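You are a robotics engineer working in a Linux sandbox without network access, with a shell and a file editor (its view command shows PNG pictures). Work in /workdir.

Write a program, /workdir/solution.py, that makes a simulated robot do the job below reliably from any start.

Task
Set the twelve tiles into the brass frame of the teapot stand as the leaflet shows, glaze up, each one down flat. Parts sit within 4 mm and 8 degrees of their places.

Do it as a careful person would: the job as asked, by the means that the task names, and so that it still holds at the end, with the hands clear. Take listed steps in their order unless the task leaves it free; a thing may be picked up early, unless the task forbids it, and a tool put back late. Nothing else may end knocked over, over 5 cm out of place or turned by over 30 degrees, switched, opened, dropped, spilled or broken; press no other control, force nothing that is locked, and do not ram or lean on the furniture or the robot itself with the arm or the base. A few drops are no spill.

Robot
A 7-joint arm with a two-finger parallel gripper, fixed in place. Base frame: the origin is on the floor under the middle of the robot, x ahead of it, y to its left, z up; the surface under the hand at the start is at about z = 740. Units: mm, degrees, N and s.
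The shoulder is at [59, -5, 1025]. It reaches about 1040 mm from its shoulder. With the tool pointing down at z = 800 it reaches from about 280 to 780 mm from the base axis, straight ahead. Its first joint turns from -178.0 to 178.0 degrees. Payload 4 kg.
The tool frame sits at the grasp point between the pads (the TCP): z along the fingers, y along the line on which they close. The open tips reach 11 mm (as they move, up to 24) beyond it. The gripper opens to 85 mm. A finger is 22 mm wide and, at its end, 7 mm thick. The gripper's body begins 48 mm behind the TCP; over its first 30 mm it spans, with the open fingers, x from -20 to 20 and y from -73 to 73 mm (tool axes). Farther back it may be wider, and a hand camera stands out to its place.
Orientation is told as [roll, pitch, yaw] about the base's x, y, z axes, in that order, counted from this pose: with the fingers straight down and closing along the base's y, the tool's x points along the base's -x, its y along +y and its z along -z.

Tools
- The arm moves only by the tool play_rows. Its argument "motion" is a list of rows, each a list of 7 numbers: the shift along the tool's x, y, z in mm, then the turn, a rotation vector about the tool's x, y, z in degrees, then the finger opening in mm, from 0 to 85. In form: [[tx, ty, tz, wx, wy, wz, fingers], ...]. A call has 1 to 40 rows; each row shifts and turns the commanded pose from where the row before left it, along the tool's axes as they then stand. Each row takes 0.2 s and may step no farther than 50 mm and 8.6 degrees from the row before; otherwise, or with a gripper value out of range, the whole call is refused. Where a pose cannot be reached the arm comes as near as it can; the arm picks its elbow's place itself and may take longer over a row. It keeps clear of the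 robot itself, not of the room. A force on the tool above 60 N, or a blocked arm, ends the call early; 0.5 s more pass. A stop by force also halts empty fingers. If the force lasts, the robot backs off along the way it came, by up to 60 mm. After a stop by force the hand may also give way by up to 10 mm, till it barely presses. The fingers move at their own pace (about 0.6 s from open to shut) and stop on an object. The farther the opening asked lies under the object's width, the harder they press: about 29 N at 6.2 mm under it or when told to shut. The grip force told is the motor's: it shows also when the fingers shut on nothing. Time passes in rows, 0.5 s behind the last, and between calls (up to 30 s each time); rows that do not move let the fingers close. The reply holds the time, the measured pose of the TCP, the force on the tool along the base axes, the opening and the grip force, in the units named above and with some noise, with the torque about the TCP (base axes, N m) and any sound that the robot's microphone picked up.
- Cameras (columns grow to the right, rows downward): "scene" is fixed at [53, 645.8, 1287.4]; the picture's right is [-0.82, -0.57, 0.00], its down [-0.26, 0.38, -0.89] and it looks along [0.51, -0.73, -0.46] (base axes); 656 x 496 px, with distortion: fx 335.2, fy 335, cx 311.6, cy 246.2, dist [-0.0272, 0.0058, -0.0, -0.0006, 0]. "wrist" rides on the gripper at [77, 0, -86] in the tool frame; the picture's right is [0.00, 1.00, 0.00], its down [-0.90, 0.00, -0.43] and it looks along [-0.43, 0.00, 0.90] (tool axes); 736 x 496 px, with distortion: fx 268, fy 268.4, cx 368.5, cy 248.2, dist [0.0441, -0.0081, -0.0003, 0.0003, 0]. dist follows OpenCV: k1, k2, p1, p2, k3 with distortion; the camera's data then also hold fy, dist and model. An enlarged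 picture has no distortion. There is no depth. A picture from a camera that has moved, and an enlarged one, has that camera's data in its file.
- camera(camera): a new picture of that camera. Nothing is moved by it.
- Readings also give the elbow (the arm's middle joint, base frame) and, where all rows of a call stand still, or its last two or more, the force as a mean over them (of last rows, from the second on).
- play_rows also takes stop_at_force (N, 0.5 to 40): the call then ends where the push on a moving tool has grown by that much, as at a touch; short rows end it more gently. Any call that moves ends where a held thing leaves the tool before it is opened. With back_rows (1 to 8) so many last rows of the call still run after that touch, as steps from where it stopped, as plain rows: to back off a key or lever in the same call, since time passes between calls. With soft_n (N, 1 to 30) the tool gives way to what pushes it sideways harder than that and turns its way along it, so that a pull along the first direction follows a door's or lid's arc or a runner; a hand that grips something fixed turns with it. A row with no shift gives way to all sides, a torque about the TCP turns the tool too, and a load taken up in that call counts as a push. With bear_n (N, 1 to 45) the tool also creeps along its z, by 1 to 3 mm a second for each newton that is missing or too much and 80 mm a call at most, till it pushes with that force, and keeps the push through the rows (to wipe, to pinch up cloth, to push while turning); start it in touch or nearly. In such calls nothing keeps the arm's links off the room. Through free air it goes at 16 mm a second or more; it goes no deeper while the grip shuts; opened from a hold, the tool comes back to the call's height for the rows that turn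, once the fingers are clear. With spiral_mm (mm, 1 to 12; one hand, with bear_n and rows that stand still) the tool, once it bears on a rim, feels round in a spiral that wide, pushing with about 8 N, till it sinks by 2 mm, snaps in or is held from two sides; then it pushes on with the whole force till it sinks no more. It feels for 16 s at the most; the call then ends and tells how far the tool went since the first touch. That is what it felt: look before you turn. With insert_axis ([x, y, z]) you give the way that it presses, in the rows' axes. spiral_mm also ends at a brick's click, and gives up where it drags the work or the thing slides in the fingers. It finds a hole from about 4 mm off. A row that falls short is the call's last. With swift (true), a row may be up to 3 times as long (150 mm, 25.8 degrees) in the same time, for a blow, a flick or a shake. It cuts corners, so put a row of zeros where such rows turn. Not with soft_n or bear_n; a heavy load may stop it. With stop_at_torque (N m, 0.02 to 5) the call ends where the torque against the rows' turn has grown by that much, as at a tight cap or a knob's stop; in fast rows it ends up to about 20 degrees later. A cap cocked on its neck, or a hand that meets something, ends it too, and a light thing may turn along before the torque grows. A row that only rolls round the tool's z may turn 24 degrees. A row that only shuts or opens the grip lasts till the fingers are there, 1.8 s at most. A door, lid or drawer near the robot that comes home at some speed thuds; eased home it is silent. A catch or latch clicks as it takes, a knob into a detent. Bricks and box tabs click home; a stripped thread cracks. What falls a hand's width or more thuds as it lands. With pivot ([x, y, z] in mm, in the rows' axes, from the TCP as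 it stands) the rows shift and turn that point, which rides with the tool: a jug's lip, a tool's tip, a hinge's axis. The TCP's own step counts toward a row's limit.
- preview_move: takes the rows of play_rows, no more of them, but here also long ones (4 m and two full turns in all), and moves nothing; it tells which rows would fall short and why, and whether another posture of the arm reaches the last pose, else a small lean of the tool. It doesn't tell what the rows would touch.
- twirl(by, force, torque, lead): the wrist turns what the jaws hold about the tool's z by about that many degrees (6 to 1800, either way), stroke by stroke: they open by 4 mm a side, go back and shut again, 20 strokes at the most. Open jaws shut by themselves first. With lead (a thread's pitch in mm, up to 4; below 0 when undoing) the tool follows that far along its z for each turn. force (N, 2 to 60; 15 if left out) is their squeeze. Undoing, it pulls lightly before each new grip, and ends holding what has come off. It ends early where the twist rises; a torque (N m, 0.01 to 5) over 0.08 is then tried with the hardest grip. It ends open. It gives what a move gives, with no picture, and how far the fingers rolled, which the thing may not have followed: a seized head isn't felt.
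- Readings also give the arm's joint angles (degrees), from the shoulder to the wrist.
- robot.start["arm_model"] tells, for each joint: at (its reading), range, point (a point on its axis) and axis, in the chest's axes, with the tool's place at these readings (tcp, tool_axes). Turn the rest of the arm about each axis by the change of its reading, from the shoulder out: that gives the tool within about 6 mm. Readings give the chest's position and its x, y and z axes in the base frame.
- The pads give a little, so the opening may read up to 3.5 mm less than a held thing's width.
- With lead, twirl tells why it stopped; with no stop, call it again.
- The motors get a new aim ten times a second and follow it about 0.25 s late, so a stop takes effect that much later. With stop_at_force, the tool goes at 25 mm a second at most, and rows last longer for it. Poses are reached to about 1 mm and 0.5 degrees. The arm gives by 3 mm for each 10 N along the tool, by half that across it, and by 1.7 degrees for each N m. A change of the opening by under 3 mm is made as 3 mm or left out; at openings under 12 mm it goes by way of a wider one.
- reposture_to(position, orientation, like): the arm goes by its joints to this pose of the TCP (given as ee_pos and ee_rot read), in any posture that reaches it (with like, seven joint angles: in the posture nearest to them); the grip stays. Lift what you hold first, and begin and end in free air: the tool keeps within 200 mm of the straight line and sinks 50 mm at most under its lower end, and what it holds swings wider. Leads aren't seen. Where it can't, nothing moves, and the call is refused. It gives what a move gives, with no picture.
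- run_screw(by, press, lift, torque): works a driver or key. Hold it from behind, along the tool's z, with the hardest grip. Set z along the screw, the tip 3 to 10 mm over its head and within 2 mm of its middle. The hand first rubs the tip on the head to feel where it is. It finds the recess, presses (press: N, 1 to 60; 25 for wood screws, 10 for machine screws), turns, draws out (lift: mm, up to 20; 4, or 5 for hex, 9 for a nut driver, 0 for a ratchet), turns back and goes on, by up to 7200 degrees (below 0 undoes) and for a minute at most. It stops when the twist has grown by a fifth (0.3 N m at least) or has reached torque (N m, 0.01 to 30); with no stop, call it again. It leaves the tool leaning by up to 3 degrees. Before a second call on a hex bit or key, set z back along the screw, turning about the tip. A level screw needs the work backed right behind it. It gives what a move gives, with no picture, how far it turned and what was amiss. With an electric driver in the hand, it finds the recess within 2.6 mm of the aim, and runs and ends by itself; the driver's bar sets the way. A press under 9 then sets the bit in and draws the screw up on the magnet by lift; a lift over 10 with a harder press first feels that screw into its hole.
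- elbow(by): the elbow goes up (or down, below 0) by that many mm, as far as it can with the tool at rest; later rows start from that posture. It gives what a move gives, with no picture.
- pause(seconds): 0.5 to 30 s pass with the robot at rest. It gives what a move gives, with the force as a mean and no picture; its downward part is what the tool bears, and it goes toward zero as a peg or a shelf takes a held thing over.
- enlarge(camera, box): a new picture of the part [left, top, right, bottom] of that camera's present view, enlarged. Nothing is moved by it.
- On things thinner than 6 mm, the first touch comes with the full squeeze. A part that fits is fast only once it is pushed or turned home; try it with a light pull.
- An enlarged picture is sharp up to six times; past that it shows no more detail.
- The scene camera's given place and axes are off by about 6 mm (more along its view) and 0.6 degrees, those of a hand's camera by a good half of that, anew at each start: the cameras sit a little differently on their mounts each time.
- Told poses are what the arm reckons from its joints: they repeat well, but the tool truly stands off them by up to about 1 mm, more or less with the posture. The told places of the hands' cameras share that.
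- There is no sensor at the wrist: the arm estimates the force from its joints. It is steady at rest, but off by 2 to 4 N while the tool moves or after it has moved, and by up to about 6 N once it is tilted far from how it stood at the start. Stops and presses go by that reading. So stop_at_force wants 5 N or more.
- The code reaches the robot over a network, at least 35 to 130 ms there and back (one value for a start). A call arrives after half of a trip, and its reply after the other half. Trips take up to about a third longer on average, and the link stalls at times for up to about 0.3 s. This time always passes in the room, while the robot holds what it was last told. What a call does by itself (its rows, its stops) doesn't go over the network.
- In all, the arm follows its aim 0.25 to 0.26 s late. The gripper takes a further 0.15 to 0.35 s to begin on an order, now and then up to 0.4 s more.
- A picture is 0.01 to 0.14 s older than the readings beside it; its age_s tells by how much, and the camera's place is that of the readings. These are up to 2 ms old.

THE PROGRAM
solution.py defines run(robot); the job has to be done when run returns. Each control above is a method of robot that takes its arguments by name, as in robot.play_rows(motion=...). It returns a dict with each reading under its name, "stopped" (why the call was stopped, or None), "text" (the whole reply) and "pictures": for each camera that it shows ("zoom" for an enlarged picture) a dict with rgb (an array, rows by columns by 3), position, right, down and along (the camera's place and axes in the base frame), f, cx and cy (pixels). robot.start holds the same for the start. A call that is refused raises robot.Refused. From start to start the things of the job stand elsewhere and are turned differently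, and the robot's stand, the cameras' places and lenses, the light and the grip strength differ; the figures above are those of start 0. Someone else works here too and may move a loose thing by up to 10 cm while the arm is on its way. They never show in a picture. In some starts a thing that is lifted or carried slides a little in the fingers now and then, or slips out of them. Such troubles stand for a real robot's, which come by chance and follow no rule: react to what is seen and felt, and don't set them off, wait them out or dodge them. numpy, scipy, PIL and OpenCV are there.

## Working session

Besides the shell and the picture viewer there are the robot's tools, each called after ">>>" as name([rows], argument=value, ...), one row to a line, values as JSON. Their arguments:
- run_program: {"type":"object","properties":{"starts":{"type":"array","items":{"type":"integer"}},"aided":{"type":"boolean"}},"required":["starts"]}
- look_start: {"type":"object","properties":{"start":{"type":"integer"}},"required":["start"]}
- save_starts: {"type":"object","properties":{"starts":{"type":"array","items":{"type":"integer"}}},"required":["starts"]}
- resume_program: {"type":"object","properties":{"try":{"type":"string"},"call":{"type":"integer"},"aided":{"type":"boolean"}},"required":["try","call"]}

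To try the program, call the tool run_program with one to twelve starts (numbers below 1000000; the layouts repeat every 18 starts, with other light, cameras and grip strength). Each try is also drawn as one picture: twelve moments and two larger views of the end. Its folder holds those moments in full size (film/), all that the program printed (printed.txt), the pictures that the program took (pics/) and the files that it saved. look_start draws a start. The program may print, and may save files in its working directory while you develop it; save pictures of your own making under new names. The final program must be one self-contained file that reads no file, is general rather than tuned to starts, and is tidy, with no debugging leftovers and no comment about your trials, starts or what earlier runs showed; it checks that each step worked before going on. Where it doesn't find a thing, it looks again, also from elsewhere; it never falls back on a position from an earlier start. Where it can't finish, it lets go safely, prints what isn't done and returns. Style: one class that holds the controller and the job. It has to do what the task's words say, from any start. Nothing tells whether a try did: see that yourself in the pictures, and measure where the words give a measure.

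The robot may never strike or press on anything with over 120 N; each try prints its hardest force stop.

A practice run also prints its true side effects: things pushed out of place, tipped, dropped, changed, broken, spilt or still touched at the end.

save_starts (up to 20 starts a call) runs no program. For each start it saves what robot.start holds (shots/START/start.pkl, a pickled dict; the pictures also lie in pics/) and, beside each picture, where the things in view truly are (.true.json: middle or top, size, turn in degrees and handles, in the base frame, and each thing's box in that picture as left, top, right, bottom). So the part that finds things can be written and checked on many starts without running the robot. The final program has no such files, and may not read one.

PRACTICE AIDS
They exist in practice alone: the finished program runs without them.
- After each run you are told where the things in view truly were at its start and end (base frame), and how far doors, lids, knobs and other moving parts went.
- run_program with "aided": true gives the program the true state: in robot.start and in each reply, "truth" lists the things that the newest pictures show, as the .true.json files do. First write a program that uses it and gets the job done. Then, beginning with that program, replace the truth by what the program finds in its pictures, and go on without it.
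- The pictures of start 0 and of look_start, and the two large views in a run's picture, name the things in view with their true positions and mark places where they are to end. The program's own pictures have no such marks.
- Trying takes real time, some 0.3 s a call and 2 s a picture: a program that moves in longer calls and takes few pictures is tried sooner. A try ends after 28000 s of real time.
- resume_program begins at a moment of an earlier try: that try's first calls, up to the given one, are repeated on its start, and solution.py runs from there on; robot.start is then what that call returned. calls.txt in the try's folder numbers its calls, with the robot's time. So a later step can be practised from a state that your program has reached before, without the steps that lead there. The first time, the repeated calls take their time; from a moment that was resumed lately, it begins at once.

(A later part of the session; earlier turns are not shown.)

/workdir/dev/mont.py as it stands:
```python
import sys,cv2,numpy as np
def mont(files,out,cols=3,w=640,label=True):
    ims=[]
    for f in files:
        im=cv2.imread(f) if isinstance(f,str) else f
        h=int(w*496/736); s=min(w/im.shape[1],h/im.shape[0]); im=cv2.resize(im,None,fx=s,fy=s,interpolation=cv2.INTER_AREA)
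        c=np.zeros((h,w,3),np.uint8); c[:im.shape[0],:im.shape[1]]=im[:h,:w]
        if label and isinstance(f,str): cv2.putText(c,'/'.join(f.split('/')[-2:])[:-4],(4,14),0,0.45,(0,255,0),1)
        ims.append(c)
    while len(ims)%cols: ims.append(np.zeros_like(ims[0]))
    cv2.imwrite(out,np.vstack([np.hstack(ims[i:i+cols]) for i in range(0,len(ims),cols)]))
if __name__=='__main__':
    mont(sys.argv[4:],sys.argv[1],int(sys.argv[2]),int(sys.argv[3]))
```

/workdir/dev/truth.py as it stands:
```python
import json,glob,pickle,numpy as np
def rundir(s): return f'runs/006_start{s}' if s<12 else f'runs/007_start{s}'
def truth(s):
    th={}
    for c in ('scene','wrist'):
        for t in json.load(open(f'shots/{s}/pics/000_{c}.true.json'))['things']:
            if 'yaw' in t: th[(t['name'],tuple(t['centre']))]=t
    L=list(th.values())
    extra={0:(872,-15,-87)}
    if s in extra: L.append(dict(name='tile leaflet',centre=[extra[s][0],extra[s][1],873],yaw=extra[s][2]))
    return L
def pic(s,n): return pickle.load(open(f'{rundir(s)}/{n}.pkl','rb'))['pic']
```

```bash
cd /workdir; sed -n 381,750p src/f_job.py; cat src/z_dev.py
```

```text
    # ---- planning

    def grips(self, tile, leans):
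        """The ways in which the tile can be taken as it lies, with what each costs."""
        for grip, flipped, lean in itertools.product(grips_for(tile), (0, 1), leans):
            for depth in grip.depths:
                on_tile = grip_pose(grip, flipped, lean, depth)
                tool, landed = tile.pose @ on_tile, grip.landing @ on_tile
                lands_low = tilt_of(landed @ DOWN) > 56 or landed[2, 0] < -0.5
                if lands_low or not self.can_stand(tool, 40):
                    continue
                play = next((play for play in (12, 6) if self.finger_gap(tool, grip.width + play, tile) > 1.2), 0)
                if play:
                    blind = grip.holds == "limb" and not flipped
                    bite = depth - (grip.holds != "tip") * 11 * abs(np.sin(np.radians(lean)))
                    failures = sum(norm(step_of(inv(failed) @ tool)) < 20 for failed in self.failed_grips)
                    cost = grip.cost + abs(lean) - 2 * min(depth, 10.5) - play + abs(self.posture(tool)[5]) / 15
                    yield Record(on_tile=on_tile, width=grip.width, opening=grip.width + play, landing=grip.landing,
                                 cost=cost + 8 * max(5.5 - bite, 0) + 40 * blind + 25 * failures)

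    def release_height(self, tool, width, tile):
        """How far over its place a tile has to be let go, for the fingers to stay clear."""
        points = apply(tool, np.r_[finger_points(width), finger_points(width + RELEASE)])
        return rise_to_clear(points, 0.5, [self.frame, *(other for other in self.tiles if other is not tile)])

    def pocket(self, slot):
        """The roomiest pose for a star in its slot, its narrowest joint, and the tile that crowds it most."""
        seat = self.frame.pose @ slot.seat
        border = [tile for tile in self.tiles if tile.slot and tile.kind != "star" and apart(tile.pose, seat) < 50]
        steps = np.array([[x, y, 0, 0, 0, turn] for x, y, turn in
                          itertools.product(np.linspace(-1.6, 1.6, 17), np.linspace(-1.6, 1.6, 17), (-1, 0, 1))])
        widths = joints(seat @ pose_of(steps), [self.frame, *border]).min(0)
        best = np.argmax(widths - 0.1 * norm(steps, axis=1))
        crowder = border[np.argmin(joints(seat, border))] if border else None
        return Record(seat=slot.seat @ pose_of(steps[best]), joint=widths[best], crowder=crowder)

    def plan_setting(self, tile, slots):
        """The best grip and slot for setting a tile straight from where it lies; or None."""
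        best = None
        for grip in sorted(self.grips(tile, (0, 5, -5, 10, -10, 15, -15, 20)), key=lambda grip: grip.cost):
            for slot in (slot for slot in slots if slot.colour == tile.colour):
                for seat in seats(slot):
                    tool = self.frame.pose @ seat @ grip.on_tile
                    cost = grip.cost + abs(self.posture(tool)[5]) / 10
                    if (best is None or cost < best.cost) and self.can_stand(tool, 45, 2):
                        drop = self.release_height(tool, grip.width, tile)
                        cost += 3 * drop
                        if drop < 10 and (best is None or cost < best.cost):
                            best = Record(grip=grip, slot=slot, seat=seat, cost=cost)
        return best

    def free_places(self, tile):
        """Level places in the trays with room round them for the tile, the roomiest first."""
        places = []
        for tray, x, y in itertools.product(self.trays, range(-75, 76, 15), range(-90, 91, 15)):
            place = tray.pose @ pose(x, y, TILE - TRAY_DEPTH)
            room = gap(raised(place, -TILE)[None, :3, 3], 0, [t for t in self.tiles if t is not tile])
            room = min(room, 109 - abs(x), 119 - abs(y)) - tile.shape.radius
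            if room > 4 and norm(place[:2, 3] - self.shoulder[:2]) < 690:
                places.append((min(room, 25) - apart(place, tile.pose) / 50, place))
        return [place for _, place in sorted(places, key=lambda entry: -entry[0])]

    def plan_parking(self, tile, grip, slots):
        """A place to put a tile down with this grip, from where it can be set; or None."""
        for place, yaw in itertools.product(self.free_places(tile)[:25], range(0, 360, 20)):
            parked = place @ pose(yaw=yaw)
            tool = parked @ grip.landing @ grip.on_tile
            if (abs(self.posture(tool)[5]) > 100 or not self.can_stand(tool, 40, 2)
                    or self.finger_gap(tool, grip.width + RELEASE, tile) < 2):
                continue
            if stands(tile) and any(self.finger_gap(t, TIPPING, tile) < 2 for t in [tool, *tipping(tile, parked, tool)]):
                continue
            before, tile.pose = tile.pose, parked
            plan = self.plan_setting(tile, slots)
            tile.pose = before
            if plan and plan.cost < 30:
                return parked
        return None

    def plan_push(self, tile):
        """From where to where the shut fingers push a tile so that it gains the most room; or None."""
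        pushes, points = [], body(tile)
        upper = points[points[:, 2] > points[:, 2].max() - 8]
        for heading, head in itertools.product(range(0, 360, 15), (90, -90)):
            way = pose(yaw=heading)[:3, 0]
            rear = upper[np.argmin(upper @ way)]
            start = tool_pose(*rear - 10 * way + (finger_reach(SHUT) - 4) * UP, heading + head)
            end = pose(*(PUSH + 3) * way) @ start
            rooms = [gap(points + share * PUSH * way + 2 * UP, 0, self.things(tile)) for share in (0.5, 1)]
            if (min(rooms) > -0.5 and self.can_stand(start, 40)
                    and min(self.finger_gap(start, SHUT), self.finger_gap(end, SHUT, tile)) > 1):
                around = np.c_[points[:, :2], np.full(len(points), rear[2] - 4)] + PUSH * way
                pushes.append(Record(start=start, end=end, room=min(gap(around, 0, self.things(tile)), 20)))
        return max(pushes, key=lambda push: push.room, default=None)

    # ---- handling

    def take(self, tile, grip):
        """Looks closely at a tile and grips it."""
        self.opening, self.taken_from = grip.opening, tile.pose @ grip.on_tile
        self.handled = tile
        self.travel(raised(self.taken_from, 36))
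        refit(tile, self.look_at(tile, 12), 2.5, self.things(tile), 0.6 if toppled(tile) else 0.8)
        if tile.score < (0.6 if toppled(tile) else 0.75):
            raise RuntimeError(f"the {tile.colour} {tile.kind} is not where it was")
        self.taken_from = tile.pose @ grip.on_tile
        self.move(raised(self.taken_from, 16))
        if not self.feel(self.taken_from):
            raise RuntimeError(f"the fingers touched something at the {tile.colour} {tile.kind}")
        tile.slot, tile.pressed = None, False
        self.set_fingers(SHUT)
        if not -4.5 < self.reading["grip_width"] - grip.width < 2.5:
            raise RuntimeError(f"the fingers did not close on the {tile.colour} {tile.kind}")
        self.held, self.hold = tile, inv(self.tool) @ tile.pose

    def lift(self):
        """Raises the held tile above all that lies on the table."""
        self.move(raised(self.aimed, max(self.table + FRAME + HOVER - TILE - body(self.held)[:, 2].min(), 0)), 10)

    def see_held(self, resting=False):
        """Measures how the tile sits in the fingers; a resting one lies flat on the frame's floor."""
        tile = self.held
        tile.pose = self.resting_pose(self.tool @ self.hold) if resting else self.tool @ self.hold
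        refit(tile, self.look_at(tile, 10), 1.5, trust=0.85 if resting else 1)
        if tile.score < 0.75:
            raise RuntimeError("the tile is not seen in the fingers")
        self.hold = inv(self.tool) @ tile.pose

    def aim(self, seat, height):
        """The tool pose that brings the held tile that high over its seat."""
        return raised(self.frame.pose @ seat, height) @ inv(self.hold)

    def release(self):
        """Opens the fingers a little and rises off the tile."""
        self.held.pose, self.held = self.resting_pose(self.held.pose), None
        self.set_fingers(self.reading["grip_width"] + RELEASE)
        self.move(raised(self.aimed, 12), 5)
        self.opening = OPEN
        self.move(raised(self.aimed, 28))

    def over_seat(self, seat):
        """How high the held tile is over its seat, and how far it is off it otherwise."""
        height = self.held.pose[2, 3] - self.frame.pose[2, 3]
        return height, misfit(self.held, raised(self.frame.pose @ seat, height))

    def lower(self, seat, width):
        """Lines the held tile up and lowers it as far as the fingers have room.

        Returns how far that is over the frame's floor, or None if the tile did not get there.
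        """
        self.see_frame()
        self.see_held()
        drop = self.release_height(self.aim(seat, 0), width, self.held)
        if drop > 12 or not self.reaches(self.aim(seat, drop), 10) or self.arm_gap(self.aim(seat, drop)) < -4:
            raise RuntimeError("the tile can't be set as it sits in the fingers")
        if self.over_seat(seat)[1] > 4:
            return None
        self.feel(self.aim(seat, TILE + 2))
        self.settle(self.aim(seat, TILE + 2))
        self.feel(self.aim(seat, drop if drop else -2))
        return drop if self.over_seat(seat)[0] < drop + 2 else None

    def insert(self, seat, width):
        """Brings the held tile into its seat and lets go of it."""
        for _ in range(5):
            self.lift()
            self.travel(self.aim(seat, HOVER))
            drop = self.lower(seat, width)
            if drop is not None:
                self.see_held(resting=not drop and bool(self.reading["stopped"]))
                height, off = self.over_seat(seat)
                if height < drop + 3 and off < 2.5:
                    if self.held.kind != "star":
                        self.settle(self.aim(seat, height))
                    return self.release()
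        raise RuntimeError("the tile does not go into its seat")

    def put_down(self, place):
        """Lowers the held tile onto a free place."""
        self.lift()
        self.travel(raised(place, 28) @ inv(self.hold))
        if not toppled(self.held):
            self.see_held()
        self.move(raised(place, 8) @ inv(self.hold))
        self.feel(raised(place, -2.5) @ inv(self.hold))

    def park(self, place, grip):
        """Leaves the held tile at a free place. One that stood is tipped over there, to lie flat."""
        tile, stood, was_toppled = self.held, stands(self.held), toppled(self.held)
        self.put_down(place @ grip.landing)
        if stood:
            self.held = None
            self.set_fingers(TIPPING)
            self.follow(tipping(tile, place, self.aimed), stop_at_force=7)
            self.move(raised(self.aimed, 40))
            self.opening = OPEN
        else:
            self.release()
        if was_toppled:
            self.find_tiles()

    def inspect(self):
        """Measures the frame and the tiles on its floor from above, and notes which of them fill a slot."""
        self.go_and_face(self.frame.pose[:3, 3], 165)
        view = self.see_frame()
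        inside = [tile for tile in self.tiles if apart(tile.pose, self.frame.pose) < 75
                  and misfit(tile, self.resting_pose(tile.pose)) < 4]
        for tile in inside:
            tile.pose = self.resting_pose(tile.pose)
        for tile in inside:
            flat = refit(tile, view, 1.5, self.things(tile), 0.75 if tile.slot else 0.92)
            tile.slot = next((slot for slot in SLOTS if flat and fills(tile, slot, self.frame)), None)
        if any(tile.score < 0.7 for tile in inside):
            self.tiles = [tile for tile in self.tiles if tile.score >= 0.7]
            raise RuntimeError("a tile is not seen in the frame")

    # ---- the job

    def is_empty(self, slot):
        return not any(tile.slot is slot for tile in self.tiles)

    def open_slots(self):
        """The empty slots of the first step that is not finished."""
        for step in STEPS:
            slots = [slot for slot in step if self.is_empty(slot)]
            if slots:
                return slots
        return []

    def loose_tiles(self, slots):
        """The tiles for these slots, the nearest first."""
        loose = [tile for tile in self.tiles if not tile.slot and any(slot.colour == tile.colour for slot in slots)]
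        return sorted(loose, key=lambda tile: norm(tile.pose[:2, 3]))

    def make_room(self, slots):
        """Shifts a border tile that crowds a star's slot onto its seat; returns whether there was one."""
        for pocket in (self.pocket(slot) for slot in slots if slot.kind == "star"):
            tile = pocket.crowder
            if pocket.joint < (1.0 if len(slots) == 4 else 0.6) and tile.nudges < 3:
                tile.nudges += 1
                plan = self.plan_setting(tile, [tile.slot])
                if plan:
                    self.take(tile, plan.grip)
                    self.see_frame()
                    self.see_held(resting=True)
                    self.settle(self.aim(plan.seat, 0))
                    self.release()
                    self.inspect()
                    return True
        return False

    def set_tile(self, tiles, slots):
        """Sets one of the tiles straight into one of the slots; returns whether there was one for that."""
        for tile in tiles:
            plan = self.plan_setting(tile, slots)
            if plan and plan.cost < 45:
                seat = plan.seat
                if tile.kind == "star":
                    seat = self.pocket(plan.slot).seat @ inv(plan.slot.seat) @ seat
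                self.take(tile, plan.grip)
                self.insert(seat, plan.grip.width)
                self.inspect()
                return True
        return False

    def shift_tile(self, tiles):
        """Moves one of the tiles to a better place in a tray; returns whether there was one for that."""
        for tile in tiles:
            for grip in sorted(self.grips(tile, range(-25, 56, 5)), key=lambda grip: grip.cost)[:6]:
                place = self.plan_parking(tile, grip, [slot for slot in SLOTS if self.is_empty(slot)])
                if place is not None:
                    self.take(tile, grip)
                    self.park(place, grip)
                    return True
        return False

    def press_tile(self, slots):
        """Feels whether a tile that looks a little raised in its slot is down; returns whether there was one."""
        for tile, slot in itertools.product(self.loose_tiles(slots), slots):
            flat = self.resting_pose(tile.pose)
            if fills(tile, slot, self.frame) and misfit(tile, flat) < 6 and not tile.pressed:
                height = self.touch(apply(tile.pose, tile.shape.middle)[0])
                tile.pose, tile.pressed = flat, True
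                tile.slot = slot if height < self.table + FRAME + 0.7 else None
                self.inspect()
                return True
        return False

    def push_tile(self, tiles):
        """Pushes one of the tiles to where it has more room, if it can; everything then has to be seen afresh."""
        for tile in tiles:
            if push := self.plan_push(tile):
                self.handled = tile
                self.travel(raised(push.start, 40))
                self.set_fingers(SHUT)
                self.move(raised(push.start, 16))
                if self.feel(push.start):
                    self.feel(push.end)
                raise RuntimeError(f"the {tile.colour} {tile.kind} had to be pushed free")

    def work(self):
        """Does the next thing that brings the present step on. Tiles astray on the frame come first."""
        slots, self.taken_from = self.open_slots(), None
        due = self.loose_tiles(slots)
        loose = [tile for tile in self.tiles if not tile.slot]
        astray = [tile for tile in loose if apart(tile.pose, self.frame.pose) < 90]
        neighbours = [tile for tile in loose if tile.kind != slots[0].kind
                      and any(apart(tile.pose, other.pose) < 75 for other in due)]
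        if abs(self.reading["joint angles"][4]) > 90 or self.reading["joint angles"][5] < -5:
            self.go_to_lookout()
        if not (self.press_tile(slots)
                or self.set_tile(astray, slots) or self.shift_tile(astray) or self.push_tile(astray)
                or self.make_room(slots) or self.set_tile(due, slots) or self.shift_tile(due)
                or self.shift_tile(neighbours) or self.push_tile(due)):
            raise RuntimeError(f"no {slots[0].kind} tile can be taken")

    def let_go(self):
        """Puts a held tile down, if it can where it lay before, and lifts the hand clear."""
        if self.held:
            with suppress(RuntimeError):
                self.lift()
                self.travel(raised(self.taken_from, 30))
        if self.held:
            self.feel(raised(self.aimed, self.table - 1 - body(self.held)[:, 2].min()))
            self.release()
        if self.opening == SHUT:
            self.set_fingers(self.reading["grip_width"] + RELEASE)
        self.move(raised(self.aimed, max(self.table + 110 - self.aimed[2, 3], 0)))
        self.opening = OPEN

    def survey(self):
        """Finds everything afresh, with the hand empty."""
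        self.let_go()
        self.find_furniture()
        if not self.calibrated:
            self.calibrate()
            self.find_furniture()
        self.find_tiles()
        if any(apart(tile.pose, self.frame.pose) < 75 for tile in self.tiles):
            self.inspect()

    def run(self):
        surveyed, troubles = False, 0
        for _ in range(50):
            try:
                if not surveyed:
                    self.survey()
                    surveyed = True
                if not self.open_slots():
                    break
                self.work()
                troubles = 0
            except (RuntimeError, self.robot.Refused) as trouble:
                print(f"Looking again: {trouble}.")
                if surveyed and self.taken_from is not None:
                    self.failed_grips.append(self.taken_from)
                surveyed, troubles = False, troubles + 1
                if troubles > 3:
                    break
        with suppress(RuntimeError, self.robot.Refused):
            self.let_go()
        empty = [f"{slot.colour} {slot.kind}" for slot in SLOTS if self.is_empty(slot)]
        print(f"Not set: {', '.join(empty)}." if empty else "All twelve tiles are set.")


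def run(robot):
    TileSetter(robot).run()


# ======== development logging only ========
import time as _time, pickle as _pickle, traceback as _tb, sys as _sys
np.set_printoptions(suppress=True, linewidth=200, precision=2)
_log = open("log.txt", "w"); _S = Record(n=0, me=None, t0=_time.time(), view=0)
def log(*a):
    print(f"[{_S.n} {_S.me.reading['time'] if _S.me else 0:.0f}s]", *[' '.join(str(x).split()) for x in a], file=_log, flush=True)
def _p(T): return f"({T[0,3]:.2f} {T[1,3]:.2f} {T[2,3]:.2f} y{yaw_of(T):.1f} t{tilt_of(T):.1f})"
class _Robot:
    def __init__(s, r): s._r = r; s.start = r.start; s.Refused = r.Refused
    def __getattr__(s, name):
        f = getattr(s._r, name)
        def call(**kw):
            _S.n += 1; t = _time.time()
            r = f(**kw)
            if "ee_pos" in r:
                log(name, len(kw.get("motion", [])), "F" if "stop_at_force" in kw else "", r["ee_pos"], r["ee_rot"], "w", r["grip_width"], "f", r["force"], "q", np.round(r["joint angles"]).astype(int), "el", round(r["elbow"][2]), r["stopped"] or "", [k + ':' + str(r[k]) for k in r if 'sound' in k or 'heard' in k] or "", f"{_time.time()-t:.1f}")
            elif "truth" in r: _S.truth = r["truth"]
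            return r
        return call
_fit0, _view0 = fit, make_view
def make_view(picture, mount_error, opening):
    v = _view0(picture, mount_error, opening); v.n = _S.n
    me = _S.me
    _pickle.dump(dict(pic={k: x for k, x in picture.items() if k != 'rgb'}, mount=mount_error, opening=opening, table=me.table, held=me.held and me.held.kind, hold=me.hold, tool=me.tool,
                      things=[(t.kind, t.colour, t.pose, bool(t.slot)) for t in me.things()]), open(f"v{_S.n:03d}.pkl", "wb"))
    return v
def fit(thing, view, doubt, others=()):
    before = thing.pose; s = _fit0(thing, view, doubt, others)
    who = _sys._getframe(1).f_code.co_name
    if who == "refit": who = _sys._getframe(2).f_code.co_name + ("L" if doubt[1] < .1 else "F")
    if who not in ("evidence", "spot_tiles", "find_fallen", "tell_fallen", "<lambda>"):
        rel = ""
        if _S.me.frame is not None and thing.kind in GRIPS and apart(thing.pose, _S.me.frame.pose) < 90:
            T = min((_S.me.frame.pose @ q for sl in SLOTS if sl.kind == thing.kind for q in seats(sl)), key=lambda T: misfit(thing, T))
            rel = f"SEAT {step_of(inv(T) @ thing.pose)}"
        log("   fit", who, thing.kind, f"{s:.2f}", _p(thing.pose), "d", step_of(inv(before) @ thing.pose), rel)
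    if who not in ("evidence",):
        _pickle.dump((_S.n, who, thing.kind, before, doubt, thing.pose, s), _S.fits); _S.fits.flush()
    return s
_S.fits = open("fits.pkl", "wb")
def _wrap(name, after):
    f = getattr(TileSetter, name)
    def g(self, *a, **k):
        t = _time.time()
        try: r = f(self, *a, **k)
        except RuntimeError as e:
            if not hasattr(e, "said"): log("TROUBLE in", name, e); e.said = 1
            raise
        after(self, a, r, _time.time() - t); return r
    setattr(TileSetter, name, g)
_wrap("find_furniture", lambda s, a, r, t: log("FURNITURE", [(x.kind, _p(x.pose)) for x in [s.frame, s.leaflet, *s.trays]]))
_wrap("calibrate", lambda s, a, r, t: log("CAL", step_of(s.mount_error), s.table, _p(s.frame.pose)))
_wrap("find_tiles", lambda s, a, r, t: log("TILES", len(s.tiles), [(x.colour, _p(x.pose), round(float(x.score), 2)) for x in s.tiles if not x.slot]))
_wrap("take", lambda s, a, r, t: log("TOOK", a[0].colour, _p(a[0].pose), "grip", a[1].width, f"cost {a[1].cost:.0f} lean {tilt_of(a[1].on_tile @ DOWN):.0f}", "hold", s.hold[:3, 3]))
_wrap("plan_push", lambda s, a, r, t: log("PUSHPLAN", _p(a[0].pose), r and (_p(r.start), _p(r.end), r.room)))
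_wrap("tell_fallen", lambda s, a, r, t: r and log("TOLD", r.colour, _p(r.pose), f"{r.score:.2f}"))
_wrap("park", lambda s, a, r, t: log("PARKED", _p(a[0])))
_wrap("insert", lambda s, a, r, t: None)
_ff = find_fallen
def find_fallen(views, kind, spots):
    t = _time.time(); _pickle.dump((kind, spots), open(f"ff{_S.n:03d}{kind}.pkl", "wb")); r = _ff(views, kind, spots)
    log("FALLEN", kind, [(_p(x.pose), round(float(x.score), 2)) for x in r], f"{_time.time()-t:.0f}s"); return r
_wrap("work", lambda s, a, r, t: None)
_wrap("survey", lambda s, a, r, t: None)
_wrap("touch", lambda s, a, r, t: log("TOUCH", a[0], r))
_wrap("make_room", lambda s, a, r, t: r and log("NUDGED"))
def _off(s, t):
    q = min((q for sl in SLOTS if sl.kind == t.kind for q in seats(sl)), key=lambda q: misfit(t, s.frame.pose @ q)); L = inv(s.frame.pose) @ t.pose
    return f"{t.kind[0]}{'' if t.slot else '!'}{L[0,3]-q[0,3]:+.1f}{L[1,3]-q[1,3]:+.1f}/{t.score:.2f}"
_wrap("inspect", lambda s, a, r, t: log("CHECK", sum(bool(x.slot) for x in s.tiles), *[_off(s, x) for x in s.tiles if apart(x.pose, s.frame.pose) < 75], "J", *[f"{s.pocket(sl).joint:.1f}" for sl in STEPS[-1] if s.is_empty(sl)]))
_follow = TileSetter.follow
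def follow(self, poses, **o):
    r = _follow(self, poses, **o)
    log("      drift", step_of(inv(poses[-1]) @ self.tool))
    return r
TileSetter.follow = follow
def run(robot):
    _S.me = None
    me = TileSetter(_Robot(robot)); _S.me = me
    if "STOP_AFTER" in globals():
        _i = me.inspect
        def insp():
            _i()
            if sum(bool(t.slot) for t in me.tiles) >= STOP_AFTER: raise SystemExit
        me.inspect = insp
    try: me.run()
    except SystemExit: print("dev stop")
    except Exception:
        log(_tb.format_exc()); print(_tb.format_exc()[-700:])
    print(f"calls {_S.n} robot {me.reading['time']:.0f}s real {_time.time()-_S.t0:.0f}s")
```

```bash
cd /workdir; cat dev/t8.py; echo ------; cat dev/ff3.py; echo ------; cat dev/ff.py; echo -----; cat dev/x_slip.py; echo ----; cat dev/sum.sh dev/lg.sh
```

```text
# offline planning on the true layouts; arg: start[:seed] (a seed moves the frame by up to 100 mm)
from lib import *
from multiprocessing import Pool
def world(s):
    st=pickle.load(open(f'shots/{s}/start.pkl','rb')); me=TileSetter(Record(start=st)); T=true_things(truth(s))
    me.frame=[t for t in T if t.kind=='frame'][0]; L=[t for t in T if t.kind=='leaflet']
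    me.leaflet=L[0] if L else new_thing('leaflet',{8:pose(880,-1,740,-86),14:pose(382,74,740,88)}[s])
    me.frame.pose=turned_like(me.frame.pose,me.leaflet.pose)
    me.tiles=[t for t in T if t.kind in GRIPS]
    v=make_view(pic(s,'wide0'),np.eye(4),85); me.trays=[new_thing('tray',P) for c,P in candidates(v,'tray',(620,90),(380,600),751,.3)[:2]]
    return me
def one(a):
    s,seed=(list(map(int,a.split(':')))+[0])[:2]; me=world(s); o=[a]; t0=time.time(); rg=np.random.default_rng(seed*100+s)
    if seed:
        for _ in range(2000):
            ang=rg.uniform(0,360); P=pose(*(pose(yaw=ang)[:2,0]*rg.uniform(40,100)))@me.frame.pose@pose(yaw=rg.uniform(-20,20))
            pts=apply(P,ring(box(-76,76,-76,76),-18,10)[:,:3])
            if gap(pts,0,[me.leaflet,*me.trays])>0: o.append(f'moved{(P-me.frame.pose)[:2,3].round()}'); me.frame.pose=P; break
    cur={}
    def take(tile,grip):
        cur['t']=tile; cur['g']=grip; tile.slot=None; l=tilt_of(grip.on_tile@DOWN)
        o.append(f"{tile.kind[0]}"+(f"w{grip.width:.0f}l{l:.0f}c{grip.cost:.0f}" if grip.cost>5 else ""))
    def insert(seat,w):
        t=cur['t']; t.pose=me.frame.pose@seat; t.slot=[sl for sl in SLOTS if fills(t,sl,me.frame)][0]
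    def park(P): cur['t'].pose=P; o[-1]+='P'
    me.take,me.insert,me.park=take,insert,park; me.travel=lambda t:0; me.go_to_lookout=lambda:0
    me.inspect=lambda: me.go_and_face(me.frame.pose[:3,3],165)
    try:
        for tw,l,y in ((0,20,-60),(0,20,60),(110,0,0),(-110,0,0),(0,0,0)): me.go_and_face(me.frame.pose[:3,3]+[0,y,0],215,tw,l)
        for i in range(24):
            if me.open_slots(): me.work()
    except RuntimeError as e: o.append('FAIL '+str(e))
    return ' '.join(o)+f' {time.time()-t0:.0f}s'
if __name__=='__main__':
    for r in Pool(2).imap(one,sys.argv[1:] or map(str,range(18))): print(r,flush=True)
------
# offline regression of find_fallen against the logged result
from ov import *
from multiprocessing import Pool
def one(f):
    run=os.path.dirname(f); n=int(os.path.basename(f)[2:5]); ns=[int(f[-7:-4]) for f in num(glob.glob(f'{run}/v*.pkl'))]
    v0,T,d=load(run,ns[ns.index(n)-1]); v1,_,_=load(run,n)
    kind,spots=pickle.load(open(f,'rb')); spots=spots.reshape(51,51,3); t0=time.time(); R=find_fallen([v0,v1],kind,spots)
    T=[t for t in T if t.kind not in GRIPS or apart(t.pose,d['tool'])>0]
    R=[t for t in R if t.score>0.62 and all(spacing(t,o)>12 for o in T if o.kind in GRIPS)]
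    old=[l for l in open(f'{run}/log.txt') if l.startswith(f'[{n} ') and 'EXP' in l]
    return f"{run[5:]}:{n} {kind} {time.time()-t0:.0f}s "+' '.join(f"({t.pose[:3,3].round()} t{tilt_of(t.pose):.0f} {t.score:.2f} r{min(gap(body(t),0,T),body(t)[:,2].min()-740):.1f} {str(glaze_colour(t,v0,[]))[:3]})" for t in R[:3])+'\n        OLD '+' '.join(old[:1]).strip()[12:70]
if __name__=='__main__':
    for o in Pool(2).imap(one,num(glob.glob('runs/016*/ff*.pkl'))): print(o,flush=True)
------
# offline: python3 dev/ff.py RUN:n ... reruns find_fallen on the two views that end at call n, draws the finds
from ov import *
from multiprocessing import Pool
def one(a):
    r,n=a.split(':'); run=glob.glob(f'runs/{r}')[0]; n=int(n); ns=[int(f[-7:-4]) for f in num(glob.glob(f'{run}/v*.pkl'))]
    v0,T,d=load(run,ns[ns.index(n)-1]); v1,_,_=load(run,n); ims=[]; o=[]; th=[]
    for f in glob.glob(f'{run}/ff{n:03d}*.pkl'):
        kind,spots=pickle.load(open(f,'rb')); t0=time.time(); R=find_fallen([v0,v1],kind,spots); th+=R
        o.append(f"{a} {kind} {time.time()-t0:.0f}s "+' '.join(f"({body(t).mean(0).round()} low{body(t)[:,2].min():.1f} t{tilt_of(t.pose):.0f} {t.colour} {t.score:.2f})" for t in R))
    for v in (v0,v1):
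        im=(v.image**2).astype(np.uint8)[...,::-1].copy()
        for t in th:
            for p in project(v,apply(t.pose,seen_edges(t,v,T)[:,:3])): cv2.circle(im,(int(p.real*8),int(p.imag*8)),8,(255,0,255),-1,cv2.LINE_AA,3)
        cv2.putText(im,a,(8,20),0,.6,(0,255,0),2); ims.append(im)
    return o,ims
if __name__=='__main__':
    R=Pool(2).map(one,sys.argv[1:])
    for o,_ in R: print('\n'.join(o))
    mont(sum((i for _,i in R),[]),'my/m1.png',4,490)
-----

_rng = np.random.default_rng()
_X = Record(n=0, at=set(_rng.choice(np.arange(1, 14), 3, replace=False).tolist()))
_insert = TileSetter.insert
def _slip(self, seat, width):
    _X.n += 1
    if _X.n in _X.at:
        self.lift()
        poses = self.path(self.aimed, self.aim(seat, HOVER), 28)
        k = int(np.clip(_rng.uniform(0.0, 1.15) * len(poses), 0, len(poses)))
        rows = [step_of(inv(a) @ b) for a, b in zip([self.aimed, *poses], poses)] + [np.zeros(6)] * 5
        k = max(k - 2, 0)
        w = min(self.reading["grip_width"] + 14, 85)
        self.reading = self.robot.play_rows(motion=[[*map(float, r), 0.0 if i < k else w] for i, r in enumerate(rows[:k + 4])][:40])
        self.aimed, self.opening = self.tool, w
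        self.held.pose = self.tool @ self.hold; log("EXP slip", self.held.colour, k, len(poses), _p(self.tool)); self.held = None
        raise RuntimeError("EXP slip")
    return _insert(self, seat, width)
TileSetter.insert = _slip
----
#!/bin/sh
# dev/sum.sh RUNPREFIX [pattern]
for d in /workdir/runs/$1*; do echo "== $d"; grep -h "${2:-TOOK\|TROUBLE\|PARKED\|Trace\|Error}" $d/log.txt | cut -c1-${3:-150}; grep CHECK $d/log.txt | tail -1 | cut -c1-260; done
#!/bin/sh
# dev/lg.sh RUN from to
awk -v a=$2 -v b=$3 '{n=substr($1,2)+0; if(n>=a&&n<=b)print}' /workdir/runs/$1*/log.txt | grep -v "${4:-drift}" | sed 's/ q \[.*el [0-9]*//; s/play_rows/P/' | cut -c1-${5:-165}
```

```bash
cd /workdir; export OMP_NUM_THREADS=1 OPENBLAS_NUM_THREADS=1; sed -i 's/def park(P): cur/def park(P,g): cur/' dev/t8.py; cd dev; cat lib.py | head -30; cd ..; time python3 dev/t8.py 2>&1 | tail -20
```

```text
import glob,sys,os,pickle,time
sys.path.insert(0,'/workdir/dev')
from truth import truth,pic,rundir
from mont import mont
import numpy as np
np.set_printoptions(suppress=True,linewidth=200,precision=2)
exec(compile(''.join(open(f).read() for f in sorted(glob.glob('/workdir/src/[a-y]_*.py'))),'SRC','exec'),globals())
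if 'CAMERA' not in globals(): CAMERA=pose(77,0,-86)@pose(pitch=-25.55)@pose(yaw=90)
def kind_of(n): return 'frame' if 'frame' in n else 'leaflet' if 'leaf' in n else 'tray' if 'tray' in n else n.split()[1]
def true_things(T):
    out=[]
    for t in T:
        k=kind_of(t['name']); z=740 if k=='leaflet' else t['foot_top_z'][1]
        th=new_thing(k,pose(t['centre'][0],t['centre'][1],z,t['yaw'])); th.colour=t['name'].split()[0]; out.append(th)
    return out
def draw(view,things,scale=1,others=()):
    im=cv2.resize((view.image**2).astype(np.uint8)[...,::-1],None,fx=scale,fy=scale,interpolation=cv2.INTER_CUBIC)
    for t in things:
        P=apply(t.pose,t.shape.edges[:,:3]); v=visible(view,P,[*things,*others]); u=(project(view,P)+.5+.5j)*scale-.5-.5j
        for p,ok,w in zip(u,v,t.shape.edges[:,9]):
            if ok: cv2.circle(im,(int(round(p.real*8)),int(round(p.imag*8))),8,(255,0,255) if w==1 else (255,255,0),-1,cv2.LINE_AA,3)
    return im
0 c c c c e e e e s s s s 3s
1 c c cw8l5c8 c e e e e s s s s 3s
2 c c cw8l10c13 cw8l35c135P c e e e e s s s s 3s
3 c c cw8l10c13 cw8l35c37P c e e e e s s s s 3s
4 c c c cw8l15c22 e e e e s s s s 3s
5 c c cw8l10c13 cw40l40c11P c e e e e s s s s 3s
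6 c cw8l5c8 c cw8l20c19P c e e e e s s s s 3s
7 c c cw8l10c13 cw40l55c29P c e e e e s s s s 3s
8 c c c c e e e e s s s s 3s
9 c c cw8l15c53P c cP c e e e e s s s s 4s
10 c c cw8l10c13 cw40l45c16P c e e e ew17l10c26 s s s s 3s
11 c c cP c cP c e e e e s s s s 4s
12 c c c c e e e e s s s s 3s
13 c c cw8l10c13 cw40l30c8P c e e e e s s s s 3s
14 c cw8l5c8 cw8l20c21 cP c e e e e s s s s 3s
15 c cw8l0c10 cw8l5c8 cw8l15c17 e e e e s s s s 2s
16 c c cw8l5c8 c e e e e s s s s 3s
17 c c c c e e e e s s s s 3s
real	0m32.667s
user	0m59.847s
sys	0m2.486s
```

```bash
cd /workdir; for s in 1 4 9 12; do echo "=== $s"; grep -h "EXP\|TROUBLE\|FALLEN\|TILES\|PARKED" runs/019_start$s/log.txt | cut -c1-260 | tail -14; done
```

```text
=== 1
[1111 3880s] TILES 11 [('yellow', '(570.21 -79.52 759.32 y10.0 t0.0)', 0.97), ('blue', '(567.25 -185.10 759.31 y35.8 t0.0)', 0.94), ('red', '(585.36 407.45 759.30 y36.9 t0.0)', 0.96), ('white', '(585.02 301.28 759.30 y35.1 t0.0)', 0.96)]
[1113 3913s] TROUBLE in work no edge tile can be taken
[1123 3932s] FALLEN edge [('(645.96 148.46 766.14 y-178.3 t0.2)', 0.96), ('(694.44 102.34 766.23 y91.8 t1.0)', 0.94), ('(713.36 135.68 745.46 y91.2 t103.9)', 0.66), ('(612.51 165.48 745.02 y-178.1 t96.7)', 0.64), ('(676.04 172.70 744.60 y1.7 t105.2)', 0.57), (
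[1155 4010s] FALLEN edge [('(647.91 53.87 765.91 y1.7 t0.2)', 0.94), ('(645.74 148.44 765.95 y-178.2 t0.8)', 0.93), ('(694.42 102.37 766.12 y91.7 t0.1)', 0.9), ('(712.78 136.73 743.39 y91.9 t101.2)', 0.64), ('(594.50 97.95 766.49 y-86.5 t37.5)', 0.61), ('(662.
[1159 4046s] FALLEN edge [('(625.42 233.14 755.49 y179.8 t33.2)', 0.66), ('(656.81 232.96 755.34 y179.9 t32.2)', 0.66), ('(624.82 189.48 753.73 y1.8 t19.5)', 0.63), ('(585.89 233.05 755.14 y179.9 t31.7)', 0.63), ('(673.52 190.72 753.19 y1.8 t22.6)', 0.61), ('(
[1163 4070s] FALLEN edge [('(448.70 120.28 754.43 y84.7 t74.1)', 0.76), ('(576.86 62.50 739.41 y91.0 t101.0)', 0.71), ('(474.64 193.21 762.95 y88.4 t33.4)', 0.63), ('(584.80 147.35 740.09 y-86.9 t81.3)', 0.62), ('(586.71 81.24 739.61 y-90.4 t81.1)', 0.62), ('(
[1167 4103s] FALLEN edge [('(720.17 50.35 745.43 y-78.7 t103.6)', 0.77), ('(707.73 156.73 753.61 y70.8 t75.0)', 0.69), ('(718.65 147.01 745.31 y-97.9 t99.0)', 0.67), ('(702.02 40.56 759.90 y-167.7 t77.0)', 0.61), ('(736.14 117.42 757.91 y-90.3 t17.2)', 0.58), 
[1171 4135s] FALLEN edge [('(648.27 53.68 764.58 y1.9 t1.6)', 0.94), ('(603.63 38.79 744.03 y1.8 t78.3)', 0.7), ('(682.95 41.27 743.66 y1.6 t78.6)', 0.68), ('(620.11 39.31 743.73 y1.5 t78.7)', 0.64), ('(620.81 -9.37 757.37 y-1.5 t1.1)', 0.57), ('(588.42 -8.31 
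[1175 4167s] FALLEN edge [('(466.88 247.27 728.24 y94.3 t79.7)', 0.75), ('(463.16 239.77 746.59 y93.1 t24.0)', 0.72), ('(468.60 279.90 733.46 y83.1 t80.5)', 0.64), ('(578.16 233.61 756.21 y179.8 t34.3)', 0.64), ('(594.70 233.38 755.93 y179.7 t32.4)', 0.63), ('
[1181 4201s] FALLEN edge [('(713.76 231.55 735.22 y179.9 t15.8)', 0.64), ('(773.25 285.39 753.09 y87.2 t88.1)', 0.61), ('(739.51 231.57 735.52 y179.8 t17.4)', 0.6), ('(789.60 309.45 735.99 y-91.2 t88.3)', 0.58), ('(707.12 251.82 756.66 y-0.1 t30.6)', 0.57), ('
[1185 4235s] FALLEN edge [('(576.26 67.86 744.91 y93.5 t102.6)', 0.75), ('(471.11 63.20 753.86 y88.5 t37.0)', 0.61), ('(586.66 37.23 751.82 y7.7 t78.8)', 0.6), ('(490.41 28.76 757.88 y-90.9 t23.8)', 0.6), ('(558.55 -7.10 755.80 y-1.4 t2.9)', 0.57), ('(495.27 -
[1189 4265s] FALLEN edge [('(720.99 62.57 747.66 y-93.0 t102.6)', 0.79), ('(720.78 43.15 744.28 y-79.8 t102.5)', 0.74), ('(700.58 41.56 750.20 y174.4 t102.8)', 0.72), ('(713.64 -26.57 745.11 y-3.8 t93.7)', 0.63), ('(724.75 -11.43 756.72 y-2.3 t10.3)', 0.59), (
[1189 4265s] TILES 11 [('yellow', '(570.15 -79.61 759.32 y10.0 t0.0)', 0.97), ('blue', '(566.83 -185.03 759.31 y35.7 t0.0)', 0.93), ('red', '(585.14 407.23 759.30 y36.9 t0.0)', 0.96), ('white', '(584.76 301.09 759.30 y35.1 t0.0)', 0.96)]
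[1191 4295s] TROUBLE in work no edge tile can be taken
=== 4
[259 873s] TILES 11 [('yellow', '(571.68 -91.05 759.12 y12.5 t0.0)', 0.99), ('teal', '(650.49 -92.22 759.12 y99.2 t0.0)', 0.99), ('blue', '(572.66 -196.92 759.12 y38.2 t0.0)', 0.95), ('teal', '(651.49 -192.91 759.12 y79.6 t0.0)', 0.98), ('white', '(571.68 291.
[261 905s] TROUBLE in work no corner tile can be taken
[277 934s] FALLEN corner [('(599.82 157.01 764.72 y-92.0 t1.1)', 0.83), ('(567.70 109.61 741.80 y101.3 t79.7)', 0.66), ('(580.31 164.54 743.74 y-102.5 t100.9)', 0.66), ('(528.07 242.78 752.71 y-4.6 t32.6)', 0.64), ('(589.70 173.70 748.50 y-179.2 t88.1)', 0.63)
[309 1021s] FALLEN corner [('(596.13 60.75 763.30 y-1.6 t0.5)', 0.96), ('(599.35 156.46 763.63 y-92.0 t0.7)', 0.95), ('(694.67 154.26 763.83 y177.7 t1.9)', 0.93), ('(721.96 60.52 741.11 y-83.1 t78.7)', 0.64), ('(566.40 98.65 746.83 y108.3 t70.9)', 0.63), ('(72
[313 1056s] FALLEN corner [('(599.63 156.68 764.92 y-92.2 t4.7)', 0.93), ('(648.41 284.64 758.30 y170.7 t7.2)', 0.7), ('(653.16 314.46 759.45 y80.9 t3.4)', 0.68), ('(587.78 305.13 757.85 y172.9 t13.9)', 0.63), ('(591.94 289.79 757.35 y126.8 t20.3)', 0.61), ('(
[317 1092s] FALLEN corner [('(596.64 61.78 763.91 y-1.7 t2.4)', 0.74), ('(599.73 157.14 765.18 y-91.0 t7.1)', 0.71), ('(443.48 139.80 768.01 y172.2 t23.0)', 0.68), ('(583.04 56.38 740.52 y-64.1 t80.4)', 0.67), ('(463.53 197.88 744.49 y91.5 t18.7)', 0.62), ('(5
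[321 1127s] FALLEN corner [('(458.56 216.81 739.29 y108.2 t76.3)', 0.76), ('(452.69 286.27 753.81 y173.2 t26.8)', 0.7), ('(454.65 306.37 738.21 y103.9 t75.9)', 0.65), ('(527.79 242.01 747.58 y4.1 t23.0)', 0.64), ('(578.28 178.21 759.18 y-95.2 t36.0)', 0.63), (
[325 1162s] FALLEN corner [('(697.79 152.96 774.56 y177.7 t2.9)', 0.88), ('(742.30 134.91 760.48 y-81.0 t4.4)', 0.78), ('(715.64 152.73 739.17 y-104.2 t107.0)', 0.64), ('(703.19 47.02 744.91 y108.3 t73.0)', 0.62), ('(704.19 98.40 742.52 y108.8 t74.5)', 0.58), 
[331 1201s] FALLEN corner [('(776.75 276.30 741.52 y-88.3 t90.7)', 0.64), ('(775.46 304.32 754.01 y3.9 t13.2)', 0.62), ('(775.46 304.31 754.02 y3.9 t13.2)', 0.62), ('(702.80 170.19 763.28 y1.3 t84.0)', 0.58), ('(749.13 250.54 757.53 y88.7 t41.1)', 0.58), ('(77
[335 1236s] FALLEN corner [('(595.90 62.10 764.26 y-1.8 t0.9)', 0.89), ('(648.74 -77.24 758.42 y98.6 t11.7)', 0.65), ('(687.07 45.35 746.69 y10.1 t76.8)', 0.64), ('(591.75 -86.47 757.44 y148.4 t14.6)', 0.63), ('(710.43 54.72 740.35 y77.5 t102.2)', 0.61), ('(60
[339 1272s] FALLEN corner [('(646.81 386.60 758.50 y-176.0 t0.8)', 0.74), ('(653.95 313.36 757.78 y80.7 t0.8)', 0.74), ('(644.69 416.75 756.82 y94.0 t3.4)', 0.72), ('(574.72 312.15 757.97 y-142.0 t12.1)', 0.66), ('(587.60 306.63 748.63 y165.1 t37.2)', 0.64), (
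[343 1309s] FALLEN corner [('(595.86 62.05 764.76 y-1.8 t0.7)', 0.89), ('(460.73 10.54 759.12 y147.5 t27.7)', 0.6), ('(573.59 41.54 760.74 y-16.4 t46.3)', 0.59), ('(575.54 59.69 758.71 y-1.6 t5.1)', 0.57), ('(529.04 -43.64 759.92 y-90.4 t33.4)', 0.57), ('(583.
[343 1309s] TILES 11 [('yellow', '(571.42 -91.56 759.12 y12.4 t0.0)', 0.99), ('teal', '(650.32 -92.80 759.12 y99.2 t0.0)', 0.98), ('blue', '(572.52 -197.17 759.12 y38.2 t0.0)', 0.95), ('teal', '(651.41 -193.17 759.12 y79.6 t0.0)', 0.99), ('white', '(571.68 291
[345 1342s] TROUBLE in work no corner tile can be taken
=== 9
[708 2620s] TILES 11 [('white', '(583.40 250.04 758.93 y35.1 t0.0)', 0.97), ('yellow', '(582.65 -133.73 758.92 y11.5 t0.0)', 0.97), ('blue', '(582.18 -239.77 758.91 y37.2 t0.0)', 0.93), ('red', '(583.40 355.82 758.93 y37.0 t0.0)', 0.96)]
[710 2653s] TROUBLE in work no edge tile can be taken
[724 2676s] FALLEN edge [('(632.86 34.86 763.70 y5.2 t0.6)', 0.94), ('(675.22 85.78 763.49 y95.2 t2.4)', 0.93), ('(550.17 65.99 743.20 y95.8 t72.7)', 0.71), ('(708.94 42.93 741.31 y-84.9 t84.6)', 0.68), ('(708.96 42.84 741.22 y-85.0 t84.7)', 0.68), ('(692.67 1
[756 2749s] FALLEN edge [('(632.77 35.23 763.96 y5.4 t0.0)', 0.9), ('(652.10 -36.31 754.21 y-166.0 t2.2)', 0.86), ('(667.75 23.33 742.40 y5.9 t82.7)', 0.69), ('(594.43 16.14 742.73 y5.5 t82.4)', 0.67), ('(699.50 47.23 739.53 y100.1 t102.0)', 0.64), ('(633.05 1
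[760 2784s] FALLEN edge [('(623.20 128.99 763.99 y-174.3 t1.4)', 0.87), ('(675.25 85.30 763.58 y95.3 t1.7)', 0.84), ('(691.08 121.70 739.71 y95.5 t98.2)', 0.64), ('(587.83 143.40 743.49 y-174.2 t96.7)', 0.61), ('(698.51 43.47 741.27 y94.1 t98.4)', 0.61), ('(69
[764 2820s] FALLEN edge [('(569.81 41.41 739.49 y-84.5 t85.3)', 0.64), ('(567.24 68.48 736.71 y-84.2 t86.7)', 0.63), ('(560.25 9.85 755.01 y86.5 t99.7)', 0.62), ('(456.62 -64.16 748.83 y90.6 t24.9)', 0.59), ('(571.39 11.73 754.47 y8.5 t85.7)', 0.59), ('(458.40
[768 2856s] FALLEN edge [('(449.01 162.16 742.72 y99.1 t71.5)', 0.68), ('(551.37 118.21 737.63 y94.6 t96.5)', 0.67), ('(558.94 38.15 739.54 y95.6 t96.1)', 0.66), ('(564.16 84.81 739.97 y-84.8 t89.3)', 0.63), ('(456.92 130.32 761.46 y89.4 t28.7)', 0.59), ('(595
[772 2891s] FALLEN edge [('(698.90 60.40 737.14 y-86.2 t109.7)', 0.75), ('(703.28 26.65 740.05 y-69.8 t109.7)', 0.63), ('(714.19 61.64 757.36 y-79.1 t41.4)', 0.59), ('(723.78 -57.86 754.32 y-0.2 t2.9)', 0.55), ('(706.40 -60.48 759.05 y0.2 t34.8)', 0.54)] 25s
[776 2922s] FALLEN edge [('(682.40 133.12 744.34 y81.4 t69.4)', 0.77), ('(704.05 50.58 749.21 y-68.8 t108.5)', 0.66), ('(718.06 78.76 753.07 y-88.1 t23.1)', 0.59), ('(758.66 199.54 752.74 y90.7 t87.6)', 0.59), ('(715.25 109.78 755.62 y-85.1 t5.6)', 0.59), ('(7
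[780 2951s] FALLEN edge [('(620.40 -64.07 751.44 y-0.2 t16.9)', 0.62), ('(725.55 -64.47 751.35 y-0.4 t16.9)', 0.62), ('(646.12 -64.18 751.37 y-0.3 t16.4)', 0.59), ('(681.97 -68.44 757.94 y-0.3 t48.5)', 0.58), ('(580.06 -65.45 755.07 y0.2 t32.1)', 0.58), ('(582
[784 2984s] FALLEN edge [('(624.67 181.29 753.99 y179.8 t34.2)', 0.67), ('(714.83 181.18 754.18 y180.0 t35.6)', 0.66), ('(607.98 181.29 753.91 y179.7 t33.5)', 0.65), ('(585.08 181.39 753.97 y179.9 t33.6)', 0.64)] 23s
[788 3014s] FALLEN edge [('(594.87 -65.54 754.71 y-0.3 t34.5)', 0.64), ('(574.96 -65.19 754.24 y-0.4 t32.4)', 0.62), ('(454.10 -65.70 747.56 y75.1 t72.9)', 0.59), ('(513.48 -114.67 765.30 y89.7 t6.2)', 0.56), ('(513.74 -188.99 749.17 y89.6 t9.4)', 0.54), ('(57
[788 3014s] TILES 11 [('white', '(583.50 249.83 758.93 y35.1 t0.0)', 0.97), ('yellow', '(582.57 -133.67 758.92 y11.4 t0.0)', 0.97), ('blue', '(582.09 -239.72 758.91 y37.3 t0.0)', 0.94), ('red', '(583.25 355.66 758.92 y36.9 t0.0)', 0.96)]
[790 3048s] TROUBLE in work no edge tile can be taken
=== 12
[447 1645s] TILES 12 [('black', '(575.76 111.33 764.30 y-8.8 t0.0)', 0.9), ('teal', '(655.51 -100.00 759.32 y101.1 t0.0)', 0.99), ('yellow', '(577.12 -100.56 759.32 y14.3 t0.0)', 0.97), ('blue', '(581.91 -206.61 759.32 y40.1 t0.0)', 0.94), ('teal', '(660.69 -1
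[465 1700s] FALLEN corner [('(715.33 -85.88 757.88 y100.2 t2.0)', 0.85), ('(652.85 -84.00 758.53 y101.1 t2.0)', 0.74), ('(658.79 -113.76 759.06 y-169.5 t3.4)', 0.73), ('(751.15 -43.81 756.12 y-172.9 t33.6)', 0.61), ('(684.95 -108.44 756.26 y12.1 t10.4)', 0.53)
[475 1744s] TILES 12 [('black', '(715.42 -86.18 759.31 y100.0 t0.0)', 0.81), ('teal', '(655.39 -99.73 759.32 y101.1 t0.0)', 0.99), ('black', '(575.90 111.15 764.30 y-8.9 t0.0)', 0.98), ('yellow', '(577.17 -100.54 759.32 y14.3 t0.0)', 0.97), ('blue', '(581.93 -
[475 1744s] PARKED (716.21 -86.42 759.32 y92.6 t0.0)
[496 1777s] TROUBLE in work no corner tile can be taken
[508 1798s] FALLEN corner [('(576.35 111.26 764.46 y-8.9 t0.9)', 0.97), ('(547.70 75.49 764.49 y-16.0 t0.5)', 0.91), ('(468.13 41.83 756.25 y-176.6 t52.3)', 0.67), ('(520.76 86.10 750.47 y90.4 t82.3)', 0.64), ('(548.62 148.88 742.25 y-109.3 t97.0)', 0.61), ('(
[518 1842s] TILES 12 [('black', '(576.35 111.24 764.34 y-8.9 t0.0)', 0.96), ('teal', '(655.57 -99.80 759.32 y101.1 t0.0)', 0.99), ('yellow', '(576.95 -100.60 759.32 y14.3 t0.0)', 0.97), ('blue', '(581.71 -206.65 759.32 y40.1 t0.0)', 0.95), ('teal', '(660.52 -2
[520 1847s] TROUBLE in work no corner tile can be taken
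[532 1868s] FALLEN corner [('(576.25 111.17 764.40 y-8.9 t1.0)', 0.96), ('(547.61 75.39 764.34 y-15.9 t0.8)', 0.92), ('(530.26 81.71 746.10 y-108.5 t96.8)', 0.63), ('(533.52 94.17 743.46 y-110.5 t96.0)', 0.61), ('(532.59 134.13 738.49 y83.2 t82.5)', 0.61), ('(
[542 1913s] TILES 12 [('black', '(576.25 111.15 764.34 y-8.9 t0.0)', 0.96), ('teal', '(655.41 -100.01 759.32 y101.1 t0.0)', 0.99), ('yellow', '(577.07 -100.98 759.32 y14.3 t0.0)', 0.97), ('blue', '(581.85 -206.97 759.32 y40.1 t0.0)', 0.95), ('teal', '(660.61 -
[544 1918s] TROUBLE in work no corner tile can be taken
[556 1940s] FALLEN corner [('(576.23 111.20 763.33 y-9.0 t2.6)', 0.87), ('(547.32 75.52 763.47 y-15.7 t2.3)', 0.85), ('(525.48 112.55 731.52 y80.2 t82.6)', 0.57), ('(537.01 151.75 736.22 y82.6 t81.8)', 0.56), ('(464.15 43.32 749.95 y-175.3 t23.0)', 0.56), ('(5
[566 1986s] TILES 12 [('black', '(576.23 111.20 763.33 y-9.0 t2.6)', 0.87), ('teal', '(655.52 -99.57 759.32 y101.1 t0.0)', 0.99), ('yellow', '(576.95 -100.68 759.32 y14.3 t0.0)', 0.97), ('blue', '(581.73 -206.71 759.32 y40.1 t0.0)', 0.94), ('teal', '(660.52 -2
[568 1990s] TROUBLE in work no corner tile can be taken
```

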